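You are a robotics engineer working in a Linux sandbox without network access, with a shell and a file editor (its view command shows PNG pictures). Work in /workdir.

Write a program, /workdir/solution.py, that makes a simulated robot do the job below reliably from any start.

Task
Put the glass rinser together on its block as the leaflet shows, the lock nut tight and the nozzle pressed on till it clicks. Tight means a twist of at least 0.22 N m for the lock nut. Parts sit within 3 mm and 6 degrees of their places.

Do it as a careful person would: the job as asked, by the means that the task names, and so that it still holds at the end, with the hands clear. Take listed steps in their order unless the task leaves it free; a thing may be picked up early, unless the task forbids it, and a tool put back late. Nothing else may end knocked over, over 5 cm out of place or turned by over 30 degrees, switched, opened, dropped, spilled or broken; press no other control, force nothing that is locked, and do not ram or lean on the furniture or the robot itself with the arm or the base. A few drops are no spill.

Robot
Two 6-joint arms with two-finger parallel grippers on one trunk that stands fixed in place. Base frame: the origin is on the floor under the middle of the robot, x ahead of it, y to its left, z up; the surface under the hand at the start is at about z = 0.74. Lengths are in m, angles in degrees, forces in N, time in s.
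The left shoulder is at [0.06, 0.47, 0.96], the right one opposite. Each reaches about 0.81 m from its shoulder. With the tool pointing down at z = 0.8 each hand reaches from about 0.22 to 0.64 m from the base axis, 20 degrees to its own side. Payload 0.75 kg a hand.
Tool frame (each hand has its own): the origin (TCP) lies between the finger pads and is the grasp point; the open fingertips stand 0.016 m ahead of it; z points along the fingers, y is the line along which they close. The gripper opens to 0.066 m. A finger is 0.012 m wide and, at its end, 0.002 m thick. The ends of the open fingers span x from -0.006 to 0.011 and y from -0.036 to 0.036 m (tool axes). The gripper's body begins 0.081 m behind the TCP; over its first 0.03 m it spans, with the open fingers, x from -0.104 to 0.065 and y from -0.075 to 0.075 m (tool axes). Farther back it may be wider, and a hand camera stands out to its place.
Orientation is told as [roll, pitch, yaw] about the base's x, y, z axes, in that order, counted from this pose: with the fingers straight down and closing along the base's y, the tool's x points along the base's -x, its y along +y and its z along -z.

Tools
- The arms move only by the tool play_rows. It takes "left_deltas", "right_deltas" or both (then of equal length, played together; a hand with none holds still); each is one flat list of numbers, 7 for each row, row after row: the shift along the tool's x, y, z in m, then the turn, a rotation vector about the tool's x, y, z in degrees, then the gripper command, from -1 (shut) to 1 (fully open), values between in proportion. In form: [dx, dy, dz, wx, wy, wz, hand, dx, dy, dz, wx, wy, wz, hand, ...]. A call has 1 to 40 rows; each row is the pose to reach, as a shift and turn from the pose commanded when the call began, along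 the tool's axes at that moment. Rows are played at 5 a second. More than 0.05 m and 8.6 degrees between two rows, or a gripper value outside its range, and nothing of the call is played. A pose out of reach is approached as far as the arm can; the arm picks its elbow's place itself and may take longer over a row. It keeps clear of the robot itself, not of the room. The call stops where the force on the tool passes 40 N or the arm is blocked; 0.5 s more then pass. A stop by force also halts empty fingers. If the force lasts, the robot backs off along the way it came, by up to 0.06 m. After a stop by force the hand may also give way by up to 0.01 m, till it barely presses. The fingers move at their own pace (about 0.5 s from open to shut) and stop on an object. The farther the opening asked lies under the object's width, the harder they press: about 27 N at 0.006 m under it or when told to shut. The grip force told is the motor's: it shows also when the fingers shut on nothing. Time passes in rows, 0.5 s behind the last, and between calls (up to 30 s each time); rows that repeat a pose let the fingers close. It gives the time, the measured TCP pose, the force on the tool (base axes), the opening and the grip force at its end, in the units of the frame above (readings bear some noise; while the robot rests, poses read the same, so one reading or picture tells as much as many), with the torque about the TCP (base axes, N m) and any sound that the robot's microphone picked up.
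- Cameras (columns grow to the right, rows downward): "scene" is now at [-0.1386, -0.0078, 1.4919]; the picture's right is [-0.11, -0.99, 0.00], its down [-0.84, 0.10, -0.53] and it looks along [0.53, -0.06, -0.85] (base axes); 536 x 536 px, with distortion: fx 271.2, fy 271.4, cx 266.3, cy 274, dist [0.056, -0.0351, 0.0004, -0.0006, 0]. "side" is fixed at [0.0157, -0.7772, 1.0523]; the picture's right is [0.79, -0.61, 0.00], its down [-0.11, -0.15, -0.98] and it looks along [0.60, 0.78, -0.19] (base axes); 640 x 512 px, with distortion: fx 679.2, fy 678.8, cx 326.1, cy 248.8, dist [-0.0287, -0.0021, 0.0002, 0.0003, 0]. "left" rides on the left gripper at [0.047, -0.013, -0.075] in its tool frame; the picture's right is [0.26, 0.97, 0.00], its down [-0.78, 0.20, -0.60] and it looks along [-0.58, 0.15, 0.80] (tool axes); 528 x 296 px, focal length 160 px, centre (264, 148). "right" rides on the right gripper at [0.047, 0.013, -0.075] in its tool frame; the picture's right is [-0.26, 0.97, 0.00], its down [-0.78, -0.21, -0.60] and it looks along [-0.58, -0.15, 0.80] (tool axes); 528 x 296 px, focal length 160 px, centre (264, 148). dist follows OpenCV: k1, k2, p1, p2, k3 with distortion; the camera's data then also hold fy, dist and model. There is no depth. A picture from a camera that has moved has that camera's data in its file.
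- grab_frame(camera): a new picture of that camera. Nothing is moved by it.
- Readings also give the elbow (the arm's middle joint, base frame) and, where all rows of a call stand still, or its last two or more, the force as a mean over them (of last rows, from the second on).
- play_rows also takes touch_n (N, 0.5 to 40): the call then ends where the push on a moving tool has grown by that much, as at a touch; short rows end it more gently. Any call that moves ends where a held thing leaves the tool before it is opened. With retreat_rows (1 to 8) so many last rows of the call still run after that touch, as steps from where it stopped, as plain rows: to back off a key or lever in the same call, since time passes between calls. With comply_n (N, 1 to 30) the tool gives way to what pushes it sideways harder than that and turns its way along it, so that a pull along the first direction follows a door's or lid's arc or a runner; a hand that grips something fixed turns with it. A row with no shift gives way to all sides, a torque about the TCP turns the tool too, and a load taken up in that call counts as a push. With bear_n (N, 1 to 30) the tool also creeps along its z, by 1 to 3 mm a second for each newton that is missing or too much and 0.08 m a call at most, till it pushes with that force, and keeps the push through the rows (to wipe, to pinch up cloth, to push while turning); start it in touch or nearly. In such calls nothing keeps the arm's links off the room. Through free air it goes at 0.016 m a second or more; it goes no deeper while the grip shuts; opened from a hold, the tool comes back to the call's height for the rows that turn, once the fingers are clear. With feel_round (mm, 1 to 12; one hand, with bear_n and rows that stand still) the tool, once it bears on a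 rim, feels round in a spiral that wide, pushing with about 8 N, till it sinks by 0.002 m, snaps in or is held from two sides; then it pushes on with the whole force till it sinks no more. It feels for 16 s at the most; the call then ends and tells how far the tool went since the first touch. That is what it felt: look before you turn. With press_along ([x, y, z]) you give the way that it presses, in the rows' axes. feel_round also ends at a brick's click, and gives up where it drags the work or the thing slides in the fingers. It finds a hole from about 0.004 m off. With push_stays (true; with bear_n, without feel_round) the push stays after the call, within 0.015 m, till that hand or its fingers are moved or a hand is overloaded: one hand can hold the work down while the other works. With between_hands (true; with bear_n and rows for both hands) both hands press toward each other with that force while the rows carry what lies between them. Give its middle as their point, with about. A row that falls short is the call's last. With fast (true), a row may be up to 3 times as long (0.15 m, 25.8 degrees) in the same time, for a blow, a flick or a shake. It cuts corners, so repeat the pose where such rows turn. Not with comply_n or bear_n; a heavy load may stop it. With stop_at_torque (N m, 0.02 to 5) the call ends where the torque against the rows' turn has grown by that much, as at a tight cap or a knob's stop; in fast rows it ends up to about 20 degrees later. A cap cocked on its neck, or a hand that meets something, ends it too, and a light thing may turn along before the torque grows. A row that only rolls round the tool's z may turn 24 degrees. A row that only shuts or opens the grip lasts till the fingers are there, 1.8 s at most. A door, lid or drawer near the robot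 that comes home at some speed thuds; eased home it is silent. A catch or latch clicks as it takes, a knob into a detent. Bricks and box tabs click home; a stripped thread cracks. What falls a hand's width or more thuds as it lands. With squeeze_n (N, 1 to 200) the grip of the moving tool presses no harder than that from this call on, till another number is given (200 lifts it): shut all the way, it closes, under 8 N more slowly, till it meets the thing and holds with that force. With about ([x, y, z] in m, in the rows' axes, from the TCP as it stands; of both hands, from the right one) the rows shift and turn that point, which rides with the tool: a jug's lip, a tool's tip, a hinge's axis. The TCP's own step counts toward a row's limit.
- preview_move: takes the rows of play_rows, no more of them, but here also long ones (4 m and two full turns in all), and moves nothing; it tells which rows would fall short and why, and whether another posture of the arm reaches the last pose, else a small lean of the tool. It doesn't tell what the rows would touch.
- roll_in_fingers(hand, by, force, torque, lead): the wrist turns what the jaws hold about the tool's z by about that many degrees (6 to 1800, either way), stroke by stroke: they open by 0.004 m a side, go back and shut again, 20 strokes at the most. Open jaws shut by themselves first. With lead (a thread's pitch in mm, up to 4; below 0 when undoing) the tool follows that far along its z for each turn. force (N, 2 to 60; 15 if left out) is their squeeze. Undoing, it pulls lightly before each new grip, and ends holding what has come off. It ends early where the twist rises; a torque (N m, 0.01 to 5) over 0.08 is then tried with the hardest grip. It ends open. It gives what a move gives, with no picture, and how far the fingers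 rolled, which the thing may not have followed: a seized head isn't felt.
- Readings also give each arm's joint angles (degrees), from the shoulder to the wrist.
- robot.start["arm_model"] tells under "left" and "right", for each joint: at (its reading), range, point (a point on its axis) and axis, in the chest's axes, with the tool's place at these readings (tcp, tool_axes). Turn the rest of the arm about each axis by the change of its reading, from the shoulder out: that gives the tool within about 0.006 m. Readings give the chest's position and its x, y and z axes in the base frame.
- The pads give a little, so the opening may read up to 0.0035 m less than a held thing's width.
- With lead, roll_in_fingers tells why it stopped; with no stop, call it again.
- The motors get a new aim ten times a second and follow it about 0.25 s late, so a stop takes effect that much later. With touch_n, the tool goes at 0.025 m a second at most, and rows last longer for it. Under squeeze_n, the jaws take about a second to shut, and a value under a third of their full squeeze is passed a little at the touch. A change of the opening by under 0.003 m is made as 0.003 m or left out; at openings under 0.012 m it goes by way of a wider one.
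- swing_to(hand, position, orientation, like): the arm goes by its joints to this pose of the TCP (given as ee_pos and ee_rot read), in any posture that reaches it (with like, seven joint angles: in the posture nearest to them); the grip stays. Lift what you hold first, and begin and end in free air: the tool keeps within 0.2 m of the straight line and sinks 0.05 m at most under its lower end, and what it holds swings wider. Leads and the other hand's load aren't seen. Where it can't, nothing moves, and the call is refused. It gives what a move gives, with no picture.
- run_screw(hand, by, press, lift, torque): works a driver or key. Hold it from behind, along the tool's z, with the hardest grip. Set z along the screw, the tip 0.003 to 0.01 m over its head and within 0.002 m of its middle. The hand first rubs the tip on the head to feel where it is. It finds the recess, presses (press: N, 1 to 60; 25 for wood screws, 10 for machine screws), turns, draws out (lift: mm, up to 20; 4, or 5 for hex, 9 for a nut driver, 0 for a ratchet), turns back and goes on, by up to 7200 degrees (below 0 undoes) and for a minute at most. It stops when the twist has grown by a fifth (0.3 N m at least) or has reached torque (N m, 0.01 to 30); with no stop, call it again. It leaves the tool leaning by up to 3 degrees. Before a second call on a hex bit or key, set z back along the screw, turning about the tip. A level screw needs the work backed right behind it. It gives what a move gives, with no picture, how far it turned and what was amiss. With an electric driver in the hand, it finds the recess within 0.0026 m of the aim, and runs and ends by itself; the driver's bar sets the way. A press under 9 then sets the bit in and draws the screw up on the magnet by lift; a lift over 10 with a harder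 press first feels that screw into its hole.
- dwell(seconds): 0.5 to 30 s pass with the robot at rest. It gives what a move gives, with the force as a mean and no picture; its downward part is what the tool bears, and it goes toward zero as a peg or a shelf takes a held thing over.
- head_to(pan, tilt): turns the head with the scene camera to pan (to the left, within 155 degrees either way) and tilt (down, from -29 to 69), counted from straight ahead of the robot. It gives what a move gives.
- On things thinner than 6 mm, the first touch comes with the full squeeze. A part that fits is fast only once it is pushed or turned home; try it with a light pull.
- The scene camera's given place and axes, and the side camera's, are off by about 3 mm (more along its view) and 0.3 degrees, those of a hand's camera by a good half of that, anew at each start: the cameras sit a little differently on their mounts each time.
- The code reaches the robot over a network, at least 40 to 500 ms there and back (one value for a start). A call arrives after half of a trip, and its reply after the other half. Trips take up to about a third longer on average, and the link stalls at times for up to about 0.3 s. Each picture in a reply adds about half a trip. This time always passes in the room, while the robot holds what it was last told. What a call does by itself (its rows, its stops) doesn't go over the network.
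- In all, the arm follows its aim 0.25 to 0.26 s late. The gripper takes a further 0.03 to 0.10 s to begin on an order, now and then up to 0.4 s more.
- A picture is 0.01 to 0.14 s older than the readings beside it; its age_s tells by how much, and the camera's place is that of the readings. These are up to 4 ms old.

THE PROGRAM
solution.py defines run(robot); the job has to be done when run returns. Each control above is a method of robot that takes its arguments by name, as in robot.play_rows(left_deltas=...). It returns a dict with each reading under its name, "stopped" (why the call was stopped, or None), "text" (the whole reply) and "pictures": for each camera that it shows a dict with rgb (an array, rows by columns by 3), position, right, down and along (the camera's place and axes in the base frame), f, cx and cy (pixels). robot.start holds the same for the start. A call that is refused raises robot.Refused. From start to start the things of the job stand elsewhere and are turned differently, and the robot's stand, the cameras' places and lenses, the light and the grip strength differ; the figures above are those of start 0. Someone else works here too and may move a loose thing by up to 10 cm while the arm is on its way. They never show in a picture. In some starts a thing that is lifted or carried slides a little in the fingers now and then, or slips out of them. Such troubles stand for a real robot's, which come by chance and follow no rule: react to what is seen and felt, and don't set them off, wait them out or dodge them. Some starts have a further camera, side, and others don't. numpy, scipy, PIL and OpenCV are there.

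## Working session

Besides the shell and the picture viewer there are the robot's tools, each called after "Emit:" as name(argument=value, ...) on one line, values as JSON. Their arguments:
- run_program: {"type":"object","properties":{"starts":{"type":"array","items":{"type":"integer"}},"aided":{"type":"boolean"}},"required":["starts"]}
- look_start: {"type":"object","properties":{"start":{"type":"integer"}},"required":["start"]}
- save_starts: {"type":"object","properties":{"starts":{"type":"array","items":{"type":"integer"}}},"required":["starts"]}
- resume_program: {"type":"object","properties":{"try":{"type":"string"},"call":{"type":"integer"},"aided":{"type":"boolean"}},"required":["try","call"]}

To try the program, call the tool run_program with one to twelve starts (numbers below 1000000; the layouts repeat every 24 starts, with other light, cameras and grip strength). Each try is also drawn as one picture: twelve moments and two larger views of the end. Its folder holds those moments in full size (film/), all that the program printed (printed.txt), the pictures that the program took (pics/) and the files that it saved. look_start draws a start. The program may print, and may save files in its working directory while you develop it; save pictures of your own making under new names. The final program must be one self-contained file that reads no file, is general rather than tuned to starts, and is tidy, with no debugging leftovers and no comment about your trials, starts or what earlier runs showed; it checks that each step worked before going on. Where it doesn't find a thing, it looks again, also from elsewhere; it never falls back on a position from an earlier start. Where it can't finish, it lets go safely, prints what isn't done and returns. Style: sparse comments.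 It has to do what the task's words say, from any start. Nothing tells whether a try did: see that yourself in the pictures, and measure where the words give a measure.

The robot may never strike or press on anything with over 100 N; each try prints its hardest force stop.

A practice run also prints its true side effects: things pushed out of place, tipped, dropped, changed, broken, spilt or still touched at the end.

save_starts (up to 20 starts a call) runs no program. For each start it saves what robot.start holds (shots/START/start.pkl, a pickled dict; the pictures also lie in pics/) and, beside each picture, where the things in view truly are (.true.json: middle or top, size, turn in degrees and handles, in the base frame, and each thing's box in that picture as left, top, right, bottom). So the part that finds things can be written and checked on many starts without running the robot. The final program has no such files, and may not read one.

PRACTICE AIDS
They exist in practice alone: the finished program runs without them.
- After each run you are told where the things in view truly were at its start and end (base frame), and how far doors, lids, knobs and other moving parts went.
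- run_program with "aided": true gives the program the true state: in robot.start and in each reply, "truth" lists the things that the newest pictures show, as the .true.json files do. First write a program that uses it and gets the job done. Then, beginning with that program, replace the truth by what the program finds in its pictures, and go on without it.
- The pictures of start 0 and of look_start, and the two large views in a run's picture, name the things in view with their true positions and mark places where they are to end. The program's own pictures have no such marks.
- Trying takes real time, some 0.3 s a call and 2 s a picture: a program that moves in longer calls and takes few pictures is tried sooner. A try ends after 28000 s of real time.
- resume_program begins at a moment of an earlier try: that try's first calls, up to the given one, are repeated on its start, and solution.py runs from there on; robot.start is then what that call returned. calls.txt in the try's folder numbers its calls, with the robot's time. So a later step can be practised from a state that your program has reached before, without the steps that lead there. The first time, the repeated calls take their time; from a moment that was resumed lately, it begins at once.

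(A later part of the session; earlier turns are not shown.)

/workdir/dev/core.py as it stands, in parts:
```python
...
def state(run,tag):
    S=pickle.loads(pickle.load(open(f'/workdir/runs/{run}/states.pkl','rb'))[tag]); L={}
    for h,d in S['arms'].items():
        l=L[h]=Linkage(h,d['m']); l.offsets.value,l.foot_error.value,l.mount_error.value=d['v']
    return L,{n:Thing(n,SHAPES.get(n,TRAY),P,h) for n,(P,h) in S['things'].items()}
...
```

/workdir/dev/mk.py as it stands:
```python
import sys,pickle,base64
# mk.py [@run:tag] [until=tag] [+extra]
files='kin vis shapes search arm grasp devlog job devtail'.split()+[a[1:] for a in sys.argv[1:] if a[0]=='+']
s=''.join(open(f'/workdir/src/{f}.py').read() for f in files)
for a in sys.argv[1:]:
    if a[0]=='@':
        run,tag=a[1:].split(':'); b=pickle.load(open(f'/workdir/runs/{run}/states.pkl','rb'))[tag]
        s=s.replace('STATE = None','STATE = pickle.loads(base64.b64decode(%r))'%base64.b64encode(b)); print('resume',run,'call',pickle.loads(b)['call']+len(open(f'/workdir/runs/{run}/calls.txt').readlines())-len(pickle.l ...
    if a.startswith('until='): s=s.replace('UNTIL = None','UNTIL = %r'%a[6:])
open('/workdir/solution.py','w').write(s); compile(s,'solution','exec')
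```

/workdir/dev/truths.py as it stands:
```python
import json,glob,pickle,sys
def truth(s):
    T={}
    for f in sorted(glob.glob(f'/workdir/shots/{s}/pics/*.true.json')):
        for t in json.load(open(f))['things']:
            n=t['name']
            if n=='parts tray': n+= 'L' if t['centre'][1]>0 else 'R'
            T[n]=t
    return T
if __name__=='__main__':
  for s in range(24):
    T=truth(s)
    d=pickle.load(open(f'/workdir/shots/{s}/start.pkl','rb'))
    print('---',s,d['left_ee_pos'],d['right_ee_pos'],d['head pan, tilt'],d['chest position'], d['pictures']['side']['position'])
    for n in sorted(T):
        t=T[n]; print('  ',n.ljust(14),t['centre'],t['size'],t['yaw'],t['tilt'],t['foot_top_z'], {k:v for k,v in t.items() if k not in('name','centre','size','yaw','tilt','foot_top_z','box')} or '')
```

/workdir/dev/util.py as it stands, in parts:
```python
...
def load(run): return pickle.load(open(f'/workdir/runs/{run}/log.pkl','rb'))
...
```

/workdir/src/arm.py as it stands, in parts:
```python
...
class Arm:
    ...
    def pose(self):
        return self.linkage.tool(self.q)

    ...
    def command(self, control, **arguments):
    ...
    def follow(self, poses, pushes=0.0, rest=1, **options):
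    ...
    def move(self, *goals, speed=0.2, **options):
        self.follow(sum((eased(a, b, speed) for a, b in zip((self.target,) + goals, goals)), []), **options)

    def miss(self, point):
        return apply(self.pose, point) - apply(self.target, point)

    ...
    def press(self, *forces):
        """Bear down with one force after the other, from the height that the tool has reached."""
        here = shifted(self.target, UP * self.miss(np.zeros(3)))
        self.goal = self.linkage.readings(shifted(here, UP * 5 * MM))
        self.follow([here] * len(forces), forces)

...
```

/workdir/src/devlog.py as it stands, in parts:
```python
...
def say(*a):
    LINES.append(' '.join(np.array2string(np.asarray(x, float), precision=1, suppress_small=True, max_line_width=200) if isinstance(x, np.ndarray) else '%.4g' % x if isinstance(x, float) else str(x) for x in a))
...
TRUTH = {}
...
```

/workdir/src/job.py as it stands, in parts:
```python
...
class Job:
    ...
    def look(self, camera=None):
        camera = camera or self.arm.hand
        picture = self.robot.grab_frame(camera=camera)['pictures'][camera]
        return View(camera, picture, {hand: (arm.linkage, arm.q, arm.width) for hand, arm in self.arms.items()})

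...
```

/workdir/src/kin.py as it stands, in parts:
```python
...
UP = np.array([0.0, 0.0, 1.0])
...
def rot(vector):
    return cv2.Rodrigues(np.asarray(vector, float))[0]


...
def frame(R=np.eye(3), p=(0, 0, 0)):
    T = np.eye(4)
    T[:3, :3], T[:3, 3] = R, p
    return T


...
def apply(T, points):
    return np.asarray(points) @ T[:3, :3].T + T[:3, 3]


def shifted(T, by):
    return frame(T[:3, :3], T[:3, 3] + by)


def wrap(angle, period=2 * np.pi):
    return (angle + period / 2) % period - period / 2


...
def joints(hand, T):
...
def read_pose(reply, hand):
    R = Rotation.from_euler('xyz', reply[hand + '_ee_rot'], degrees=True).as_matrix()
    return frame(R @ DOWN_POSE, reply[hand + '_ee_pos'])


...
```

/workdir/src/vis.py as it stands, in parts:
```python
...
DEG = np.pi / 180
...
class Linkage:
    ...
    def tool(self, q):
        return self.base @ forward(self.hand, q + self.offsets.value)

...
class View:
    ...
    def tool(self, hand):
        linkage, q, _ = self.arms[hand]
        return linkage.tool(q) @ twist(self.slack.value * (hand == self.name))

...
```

View /workdir/dev/m.png

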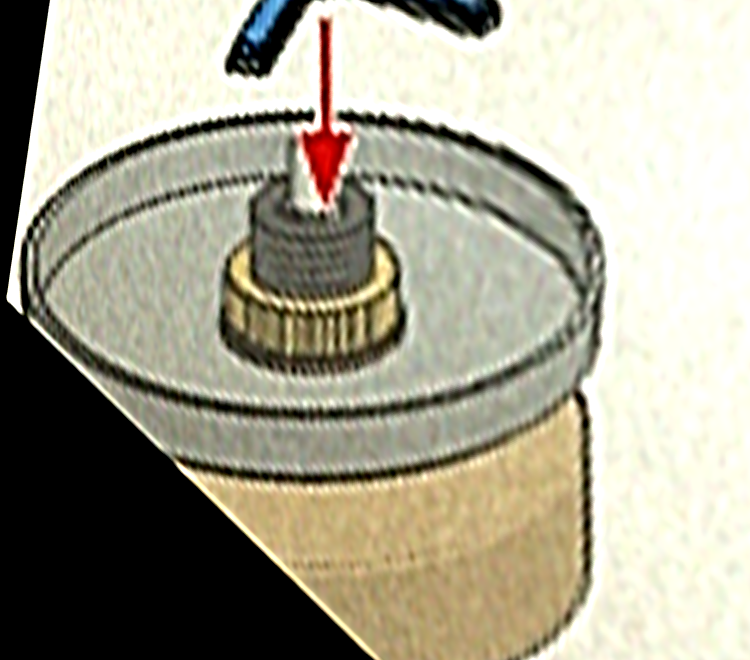

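```bash
cd /workdir/dev; cat > boot.py <<'E'
from util import *
for d in sorted(glob.glob(f'/workdir/runs/{sys.argv[1]}_start*')):
    run=os.path.basename(d); T={}; out=[]; last=None; lt=None
    for i,(n,k,r,note) in enumerate(load(run)):
        for t in r.get('truth',[]): T[t['name']]=t
        b=T.get('rubber boot'); u=T.get('lock nut')
        if n=='grab_frame' and b and u and .82<b['centre'][2]<.834 and abs(b['centre'][1]-u['centre'][1])<.004:
            key=(round(b['centre'][2]*1e3)-800,b['tilt'],int(wrap(b['yaw']-u['yaw'],36)))
            tag=note['tag'].rstrip('+')
            if last is None or key[0]!=last[0] or abs(key[1]-last[1])>2 or abs(key[2]-last[2])>2:
                out.append(('' if tag==lt else tag[:6]+' ')+'%d/t%d/y%d/p%d'%(*key,T['plunger']['tilt'])); last=key; lt=tag
    if out: print(run[9:],' '.join(out[:9]))
E
python3 boot.py 028; python3 boot.py 026
```

```text
72 boot_h 27/t5/y-7/p1 star_h 27/t0/y-7/p3
73 boot_h 26/t9/y11/p3 star_h 26/t9/y8/p3 nozzle 26/t8/y5/p2 click 26/t4/y3/p0 26/t5/y0/p1 27/t5/y-1/p4 26/t3/y0/p1 put_th 24/t0/y0/p3
74 boot_h 33/t9/y-1/p3 26/t7/y-2/p1 star_h 27/t4/y-2/p1 nozzle 27/t0/y-2/p4 26/t7/y-3/p3 24/t0/y-1/p2 24/t3/y0/p4 24/t0/y0/p1 24/t3/y0/p4
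75 boot_h 27/t0/y9/p3 star_h 27/t3/y9/p4 27/t0/y8/p3 click 24/t1/y2/p3 25/t3/y1/p3 24/t3/y1/p3 24/t0/y0/p2 nozzle 25/t4/y0/p4 click 24/t3/y0/p4
77 boot_h 31/t1/y-13/p4 27/t4/y-13/p3 star_h 27/t0/y-13/p3 click 26/t0/y-13/p2 nozzle 29/t12/y-12/p2
79 boot_h 27/t4/y-10/p2 nozzle 27/t4/y-6/p3 24/t2/y-1/p3 click 23/t0/y0/p3 nozzle 24/t1/y0/p1
80 boot_h 26/t8/y-2/p2 star_h 25/t7/y-1/p2 24/t0/y0/p3 nozzle 24/t3/y0/p3 24/t0/y0/p3
81 boot_h 33/t5/y2/p6 27/t1/y5/p1 star_h 26/t7/y5/p3 nozzle 27/t6/y5/p3 click 26/t4/y0/p1 24/t3/y0/p3 24/t0/y-1/p2
82 boot_h 33/t2/y14/p1 27/t0/y14/p1 nozzle 27/t0/y11/p3 27/t0/y15/p3 27/t3/y-17/p5 27/t2/y-12/p2 click 26/t1/y-11/p4 nozzle 26/t11/y-10/p3 27/t5/y-10/p2
60 boot_h 32/t5/y-11/p2 27/t0/y-10/p2 click 27/t4/y-10/p2 26/t6/y-7/p4 27/t5/y-6/p2 stand_ 24/t0/y0/p3
```

```bash
cd /workdir/dev; python3 - <<'E'
from core import *
for d in sorted(glob.glob('/workdir/runs/028_start*')):
    run=os.path.basename(d); log=load(run); T={}; out=[]; nut=[]; last=None
    if not any(e[3].get('tag')=='boot_held' for e in log): continue
    L,_=state(run,'boot')
    for i,(n,k,r,note) in enumerate(log):
        for t in r.get('truth',[]): T[t['name']]=t
        if 'left_ee_pos' in r: last=r
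        P=L['left'].tool(joints('left',read_pose(last,'left'))); a=np.degrees(np.arctan2(P[1,1],P[0,1])); w=last['left_grip_width']*1e3; f=last['left_finger_force']
        if n=='grab_frame' and note.get('tag') in('boot','boot_held') and w<45: out.append('%d:%.1f'%(wrap(T['rubber boot']['yaw']-a,36),w))
        if note.get('tag')=='tighten_the_nut' and k.get('squeeze_n')==200: nut.append('%d:%.1f'%(wrap(T['lock nut']['yaw']-a,36),w))
    print(run[9:],'boot',*out[1:6],'| nut',*nut)
E
```

```text
72 boot 11:39.0 13:23.5 14:23.5 13:23.5 13:23.5 | nut -3:37.0 -14:35.5 11:36.0 3:37.0 -7:36.5 15:35.5
73 boot -17:38.9 -17:23.4 17:23.4 17:23.4 -17:23.4 | nut 13:35.6 3:36.7 -7:36.7 17:35.3 5:36.7 -1:36.7
74 boot 4:38.9 4:24.0 5:24.0 5:24.0 4:24.0 | nut 12:35.8 3:37.0 -7:36.5 16:35.3 5:36.7 -7:36.5
75 boot -7:38.9 -7:24.2 -6:24.2 -7:24.2 -7:24.2 | nut -5:37.0 -17:35.5 7:36.5 2:37.0 -8:36.7 13:35.8
77 boot -12:39.0 -13:23.0 -13:23.0 -12:23.0 -12:23.0 | nut 10:36.3 4:36.7 -5:36.7 -16:35.5 8:36.7 -8:36.7
79 boot -10:38.9 -10:23.5 -9:23.5 -9:23.5 -9:23.5 | nut 8:36.6 1:36.9 -10:36.2 10:36.0 4:36.7 -9:36.2
80 boot 6:39.1 6:23.7 6:23.7 7:23.7 6:23.7 | nut 16:35.5 5:36.7 -5:36.7 -17:35.3 7:36.7 -2:37.0
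81 boot 13:38.9 17:23.0 16:23.0 17:23.0 17:23.0 | nut -13:35.8 10:36.1 3:37.0 -7:36.7 17:35.3 6:36.7
82 boot 13:39.0 17:23.0 -17:23.0 -17:23.0 17:23.0 | nut 15:35.5 5:36.7 -5:36.7 -17:35.2 7:36.5 -2:37.0
```

```bash
cd /workdir/runs; for s in 74 80; do awk '/SEATED\? star/,/STATE nozzle_held\+\+ /' 028_start$s/dev.txt | grep -E "stack (plunger|star|dish)|base shift|down|grip|at nozzle" | cut -c1-100;  awk '/STATE nozzle_held /,/STATE nozzle_held\+\+ /' 028_start$s/dev.txt | grep -B1 down | grep "in hand" | sed 's/.*\] 0\./0./'; echo; done; awk '/STATE click /,/STATE nozzle_held\+ /' 028_start75/dev.txt | grep press | sed 's/\[[-0-9., ]*\] <nozzle/<n/' | cut -c1-150 | sed -n '1p;3p;5p;7p;9p;10p'
```

```text
  stack plunger 0.5099 at [342   9 827] err [ 1.1 -2.5  0. ] tilt 2/1
  stack dish 0.7569 at [342   7 810] err [ 1. -1.  0.] tilt 0/0
  stack star 0.7348 at [342   6 840] err [ 3.3  5.1 -0.7] tilt 3/1
  at nozzle 0.592 at [ 470 -191  756] err [ 0.4 -1.1 -0.2] tilt 0/0
  grip 15.8 25
  base shift 0 [0.9 0.3]
  down 4 short 3.798 [0.3 1.7 3.3] [2.1, 2.4, 4.4]
  base shift 0 [1.7 1.4]
  down 4 short 5.922 [0.6 2.7 4.8] [2.5, 3.5, 9.0]
0.766 at [342  10 864] err [ 0.8 -1.2  1.3] tilt 1/3
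0.678 at [343  11 865] err [-0.2 -1.9  2.4] tilt 2/3

  stack plunger 0.5606 at [342  10 827] err [-0.7 -3.   0. ] tilt 2/3
  stack dish 0.6327 at [342   9 810] err [ 0.8 -1.4  0. ] tilt 0/0
  stack star 0.6285 at [339   8 840] err [ 7.7  0.  -0.4] tilt 2/3
  at nozzle 0.5497 at [ 466 -247  756] err [ 2.3 -1.2 -0.5] tilt 0/0
  grip 15.5 28.9
  base shift 0.4571 [-1.6 -1.3]
  down 4 short 3.458 [1.1 1.7 3.2] [0.8, 3.7, 5.5]
  base shift 0 [0.6 0. ]
  down 4 short 3.3 [1.1 1.1 3.2] [1.0, 3.5, 5.0]
0.5508 at [342  11 863] err [ 0.6 -1.6  2. ] tilt 0/3
0.6222 at [342  11 863] err [ 0.6 -2.1  1.8] tilt 0/3

  press 2 high 6.723 [-0.7  1.9 -0.7] <n [341, 9, 861] [848, 874] t2 y-58.0> <plunger [342, 8, 827] [799, 854] t3 y126.0>
  press 6 high 5.976 [-2.  -0.2 -0.3] <n [340, 7, 860] [848, 873] t2 y-58.0> <plunger [341, 7, 826] [799, 854] t3 y126.0>
  press 10 high -1.654 [-1.7 -1.5 -6. ] <n [340, 6, 852] [840, 865] t2 y-58.0> <plunger [342, 7, 819] [791, 846] t3 y126.0>
  press 14 high -4.116 [-1.  -0.3 -1.8] <n [341, 7, 852] [840, 864] t0 y-57.0> <plunger [342, 7, 819] [791, 846] t2 y127.0>
```

```bash
cd /workdir/dev; cat > click.py <<'E'
from util import *
for run in sys.argv[1:]:
    T={}; out=[]; snap=''
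    for i,(n,k,r,note) in enumerate(load(run)):
        for t in r.get('truth',[]): T[t['name']]=t
        if 'right_ee_pos' in r: last=r; snap='SNAP' if 'heard' in r.get('text','') else ''
        if n=='grab_frame' and note.get('tag')=='click':
            c=lambda n:np.round(np.array(T[n]['centre'])*1e3).astype(int) if n in T else np.zeros(3,int); b=c('valve body')
            out.append('F%.0f n%d,%d,%d t%d p%d t%d s%d t%d b%d %s'%(last['right_contact_force'][2],*(c('spray nozzle')-[b[0],b[1],856]),T['spray nozzle']['tilt'],c('plunger')[2]-827,T['plunger']['tilt'],c('valve spring')[2]-791,T['valve spring']['tilt'],c('valve ball')[2]-776,snap))
            if snap: break
    print(run[9:],' | '.join(out[-6:]))
E
python3 click.py 028_start{73,79,81,75,77,82} 026_start60
```

```text
73 F6 n-1,0,5 t2 p-1 t0 s0 t0 b0  | F7 n-1,-1,4 t2 p-1 t1 s-1 t1 b0  | F11 n-1,0,4 t1 p0 t1 s0 t1 b0  | F8 n-3,-1,0 t1 p0 t4 s0 t4 b0 SNAP
79 F8 n-2,0,-4 t2 p-7 t3 s0 t3 b0  | F13 n-2,0,-6 t1 p-9 t3 s0 t3 b0  | F4 n0,0,3 t2 p0 t1 s0 t3 b0  | F8 n0,1,2 t2 p-1 t1 s0 t3 b0  | F8 n-1,0,2 t2 p-1 t2 s0 t3 b0  | F10 n-2,0,-1 t2 p-1 t2 s0 t3 b0 SNAP
81 F6 n0,0,5 t3 p0 t1 s0 t1 b0  | F8 n-1,1,4 t4 p-1 t2 s-1 t1 b0  | F8 n-2,-1,4 t3 p-1 t2 s-1 t2 b0  | F9 n-2,-1,3 t4 p-1 t3 s-1 t2 b0  | F10 n-3,-1,-1 t4 p-1 t3 s-1 t3 b0 SNAP
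75 F6 n-3,-1,5 t6 p-1 t2 s0 t1 b0  | F9 n-3,-1,4 t6 p-1 t2 s-1 t1 b0  | F8 n-3,-1,4 t6 p-1 t2 s-1 t2 b0  | F10 n-3,-2,2 t5 p-3 t3 s-2 t2 b0  | F8 n-3,-3,-4 t5 p-7 t4 s-7 t1 b0  | F16 n-2,-2,-5 t5 p-9 t3 s-8 t1 b0 
77 F6 n0,1,6 t3 p-1 t2 s0 t2 b0  | F8 n0,1,5 t3 p-1 t1 s-1 t1 b0  | F7 n0,0,4 t3 p-1 t1 s-1 t1 b0  | F9 n0,-1,3 t2 p-1 t1 s-1 t1 b0  | F9 n-1,-1,1 t3 p0 t2 s0 t2 b0  | F14 n-1,-1,-3 t3 p-3 t2 s-3 t2 b0 
82 F12 n-2,1,-1 t2 p-5 t3 s-5 t1 b0  | F0 n2,3,3 t3 p0 t4 s0 t5 b0  | F7 n1,3,3 t2 p0 t4 s0 t4 b0  | F6 n1,3,-1 t3 p-3 t4 s-2 t3 b0  | F1 n2,3,6 t6 p4 t3 s0 t5 b0  | F4 n2,3,2 t6 p-1 t3 s0 t3 b0 
60 F4 n-1,0,6 t1 p-1 t2 s0 t1 b0  | F6 n-2,0,6 t1 p-1 t2 s0 t1 b0  | F8 n-2,1,4 t1 p-1 t2 s-1 t1 b0  | F13 n-2,0,3 t2 p-1 t2 s0 t2 b0  | F9 n-3,-1,0 t2 p-1 t4 s0 t2 b0 SNAP
```

```bash
cd /workdir/dev; grep -H heard ../runs/028*/dev.txt | sed 's/.*start//'; python3 - <<'E'
from util import *
for run in ('028_start77','028_start82','028_start75','028_start79'):
    T={}; out=[]; lt=None
    for i,(n,k,r,note) in enumerate(load(run)):
        for t in r.get('truth',[]): T[t['name']]=t
        if 'right_ee_pos' in r: last=r
        tag=note.get('tag','')
        if n=='grab_frame' and (tag=='click' or out):
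            c=lambda n:np.round(np.array(T[n]['centre'])*1e3).astype(int) if n in T else np.zeros(3,int); b=c('valve body')
            if c('spray nozzle')[2]<870: out.append('%s%d F%.0f r%d p%d'%('' if tag==lt else '['+tag[0]+']',i,last['right_contact_force'][2],c('spray nozzle')[2]-c('plunger')[2]-29,c('plunger')[2]-827)); lt=tag
            elif c('plunger')[2]>835 and out[-1][0]!='L': out.append('LIFT r%d'%(c('spray nozzle')[2]-c('plunger')[2]-29))
    print(run[9:],' | '.join(out[:17]))
E
```

```text
73/dev.txt:   ! 511 heard: snap
75/dev.txt:   ! 652 heard: snap
79/dev.txt:   ! 731 heard: snap
81/dev.txt:   ! 502 heard: snap
82/dev.txt:   ! 620 heard: snap
77 [c]552 F6 r7 p-1 | 554 F8 r6 p-1 | 556 F7 r5 p-1 | 558 F9 r4 p-1 | 560 F9 r1 p0 | 562 F14 r0 p-3 | LIFT r1
82 [c]535 F4 r7 p-1 | 537 F5 r7 p-1 | 539 F7 r5 p-1 | 541 F8 r5 p-3 | 543 F12 r4 p-5 | LIFT r5 | [n]579 F0 r3 p4 | [c]582 F0 r3 p0 | 584 F7 r3 p0 | 586 F6 r2 p-3 | LIFT r2 | [n]604 F1 r2 p9 | [c]607 F1 r2 p4 | 609 F4 r3 p-1 | LIFT r1
75 [c]530 F8 r5 p0 | 532 F10 r5 p-1 | 534 F7 r5 p-1 | 536 F9 r4 p-2 | 538 F6 r4 p-8 | 540 F14 r4 p-8 | 542 F15 r4 p-8 | LIFT r5 | [n]556 F2 r7 p0 | [c]559 F3 r6 p0 | 561 F5 r7 p-1 | 563 F6 r6 p-1 | 565 F9 r5 p-1 | 567 F10 r5 p-3 | 569 F8 r5 p-9 | LIFT r6 | [n]584 F5 r7 p-1
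79 [c]666 F5 r6 p-1 | 668 F8 r6 p-1 | 670 F8 r5 p-1 | 672 F10 r4 p-8 | 674 F12 r5 p-9 | 676 F15 r5 p-9 | LIFT r6 | [n]686 F2 r5 p0 | [c]689 F4 r6 p-1 | 691 F6 r6 p-1 | 693 F8 r5 p-1 | 695 F8 r5 p-4 | 697 F8 r3 p-7 | 699 F13 r3 p-9 | LIFT r4 | [n]714 F1 r3 p4 | LIFT r4
```

```bash
cd /workdir/src; cat > exp16.py <<'E'

def rep(s,what):
    a=s.arm; s.look(); c=lambda n:np.array(TRUTH[n]['centre'])*1e3; h=lambda n:(c(n)[2]+sum(TRUTH[n]['foot_top_z'])*500)/2; b=c('body')
    say(what,'F',np.array(a.reply['right_contact_force']),'z %.1f'%((apply(a.pose,s.held.pose[:3,3])[2]-.844)*1e3),'n',(c('nozzle')-b)[:2],'t%d r%.1f p%.1f t%d s%.1f boot%.0f'%(TRUTH['nozzle']['tilt'],h('nozzle')-h('plunger')-29,h('plunger')-827,TRUTH['plunger']['tilt'],h('spring')-791,h('boot')-827))
    if a.snapped: raise SystemExit
def _go(s):
    a,foot=s.arm,s.held.pose[:3,3]; rep(s,'start')
    T=shifted(a.target,(s.axis-apply(a.target,foot))*[1,1,0]); a.move(T,speed=.01); rep(s,'centred')
    for f in (2,4):
        a.press(f,f); rep(s,'press %d'%f); a.command('dwell',seconds=10); rep(s,'later')
    for k in range(8):
        T=shifted(a.target,UP*a.miss(np.zeros(3))); t=np.linspace(0,4*np.pi,25)[1:]; amp=np.minimum(np.minimum(t,t[-1]-t)/2,1)*(3+k)*DEG; p=apply(T,foot)
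        a.follow([frame(p=p)@frame(rot([m*np.cos(u),m*np.sin(u),0]))@frame(p=-p)@T for u,m in zip(t,amp)],4); rep(s,'rock %d'%(3+k))
    raise SystemExit
Job.mount=lambda s,name:_go(s)
E
python3 ../dev/mk.py @028_start75:click +exp16
```

```text
resume 028_start75 call 528
```

```bash
cd /workdir; wc -l src/*.py solution.py; cat src/exp16.py
```

```text
   141 src/arm.py
    33 src/devlog.py
    44 src/devtail.py
    27 src/exp1.py
    15 src/exp10.py
    20 src/exp11.py
     7 src/exp12.py
    11 src/exp13.py
    21 src/exp14.py
    17 src/exp15.py
    15 src/exp16.py
    28 src/exp2.py
    28 src/exp3.py
    18 src/exp4.py
    14 src/exp5.py
   113 src/exp6.py
    25 src/exp7.py
   118 src/exp8.py
    36 src/exp9.py
   106 src/grasp.py
   543 src/job.py
   108 src/kin.py
   218 src/search.py
    57 src/shapes.py
    26 src/simplearm.py
   358 src/vis.py
  1623 solution.py
  3770 total

def rep(s,what):
    a=s.arm; s.look(); c=lambda n:np.array(TRUTH[n]['centre'])*1e3; h=lambda n:(c(n)[2]+sum(TRUTH[n]['foot_top_z'])*500)/2; b=c('body')
    say(what,'F',np.array(a.reply['right_contact_force']),'z %.1f'%((apply(a.pose,s.held.pose[:3,3])[2]-.844)*1e3),'n',(c('nozzle')-b)[:2],'t%d r%.1f p%.1f t%d s%.1f boot%.0f'%(TRUTH['nozzle']['tilt'],h('nozzle')-h('plunger')-29,h('plunger')-827,TRUTH['plunger']['tilt'],h('spring')-791,h('boot')-827))
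    if a.snapped: raise SystemExit
def _go(s):
    a,foot=s.arm,s.held.pose[:3,3]; rep(s,'start')
    T=shifted(a.target,(s.axis-apply(a.target,foot))*[1,1,0]); a.move(T,speed=.01); rep(s,'centred')
    for f in (2,4):
        a.press(f,f); rep(s,'press %d'%f); a.command('dwell',seconds=10); rep(s,'later')
    for k in range(8):
        T=shifted(a.target,UP*a.miss(np.zeros(3))); t=np.linspace(0,4*np.pi,25)[1:]; amp=np.minimum(np.minimum(t,t[-1]-t)/2,1)*(3+k)*DEG; p=apply(T,foot)
        a.follow([frame(p=p)@frame(rot([m*np.cos(u),m*np.sin(u),0]))@frame(p=-p)@T for u,m in zip(t,amp)],4); rep(s,'rock %d'%(3+k))
    raise SystemExit
Job.mount=lambda s,name:_go(s)
```

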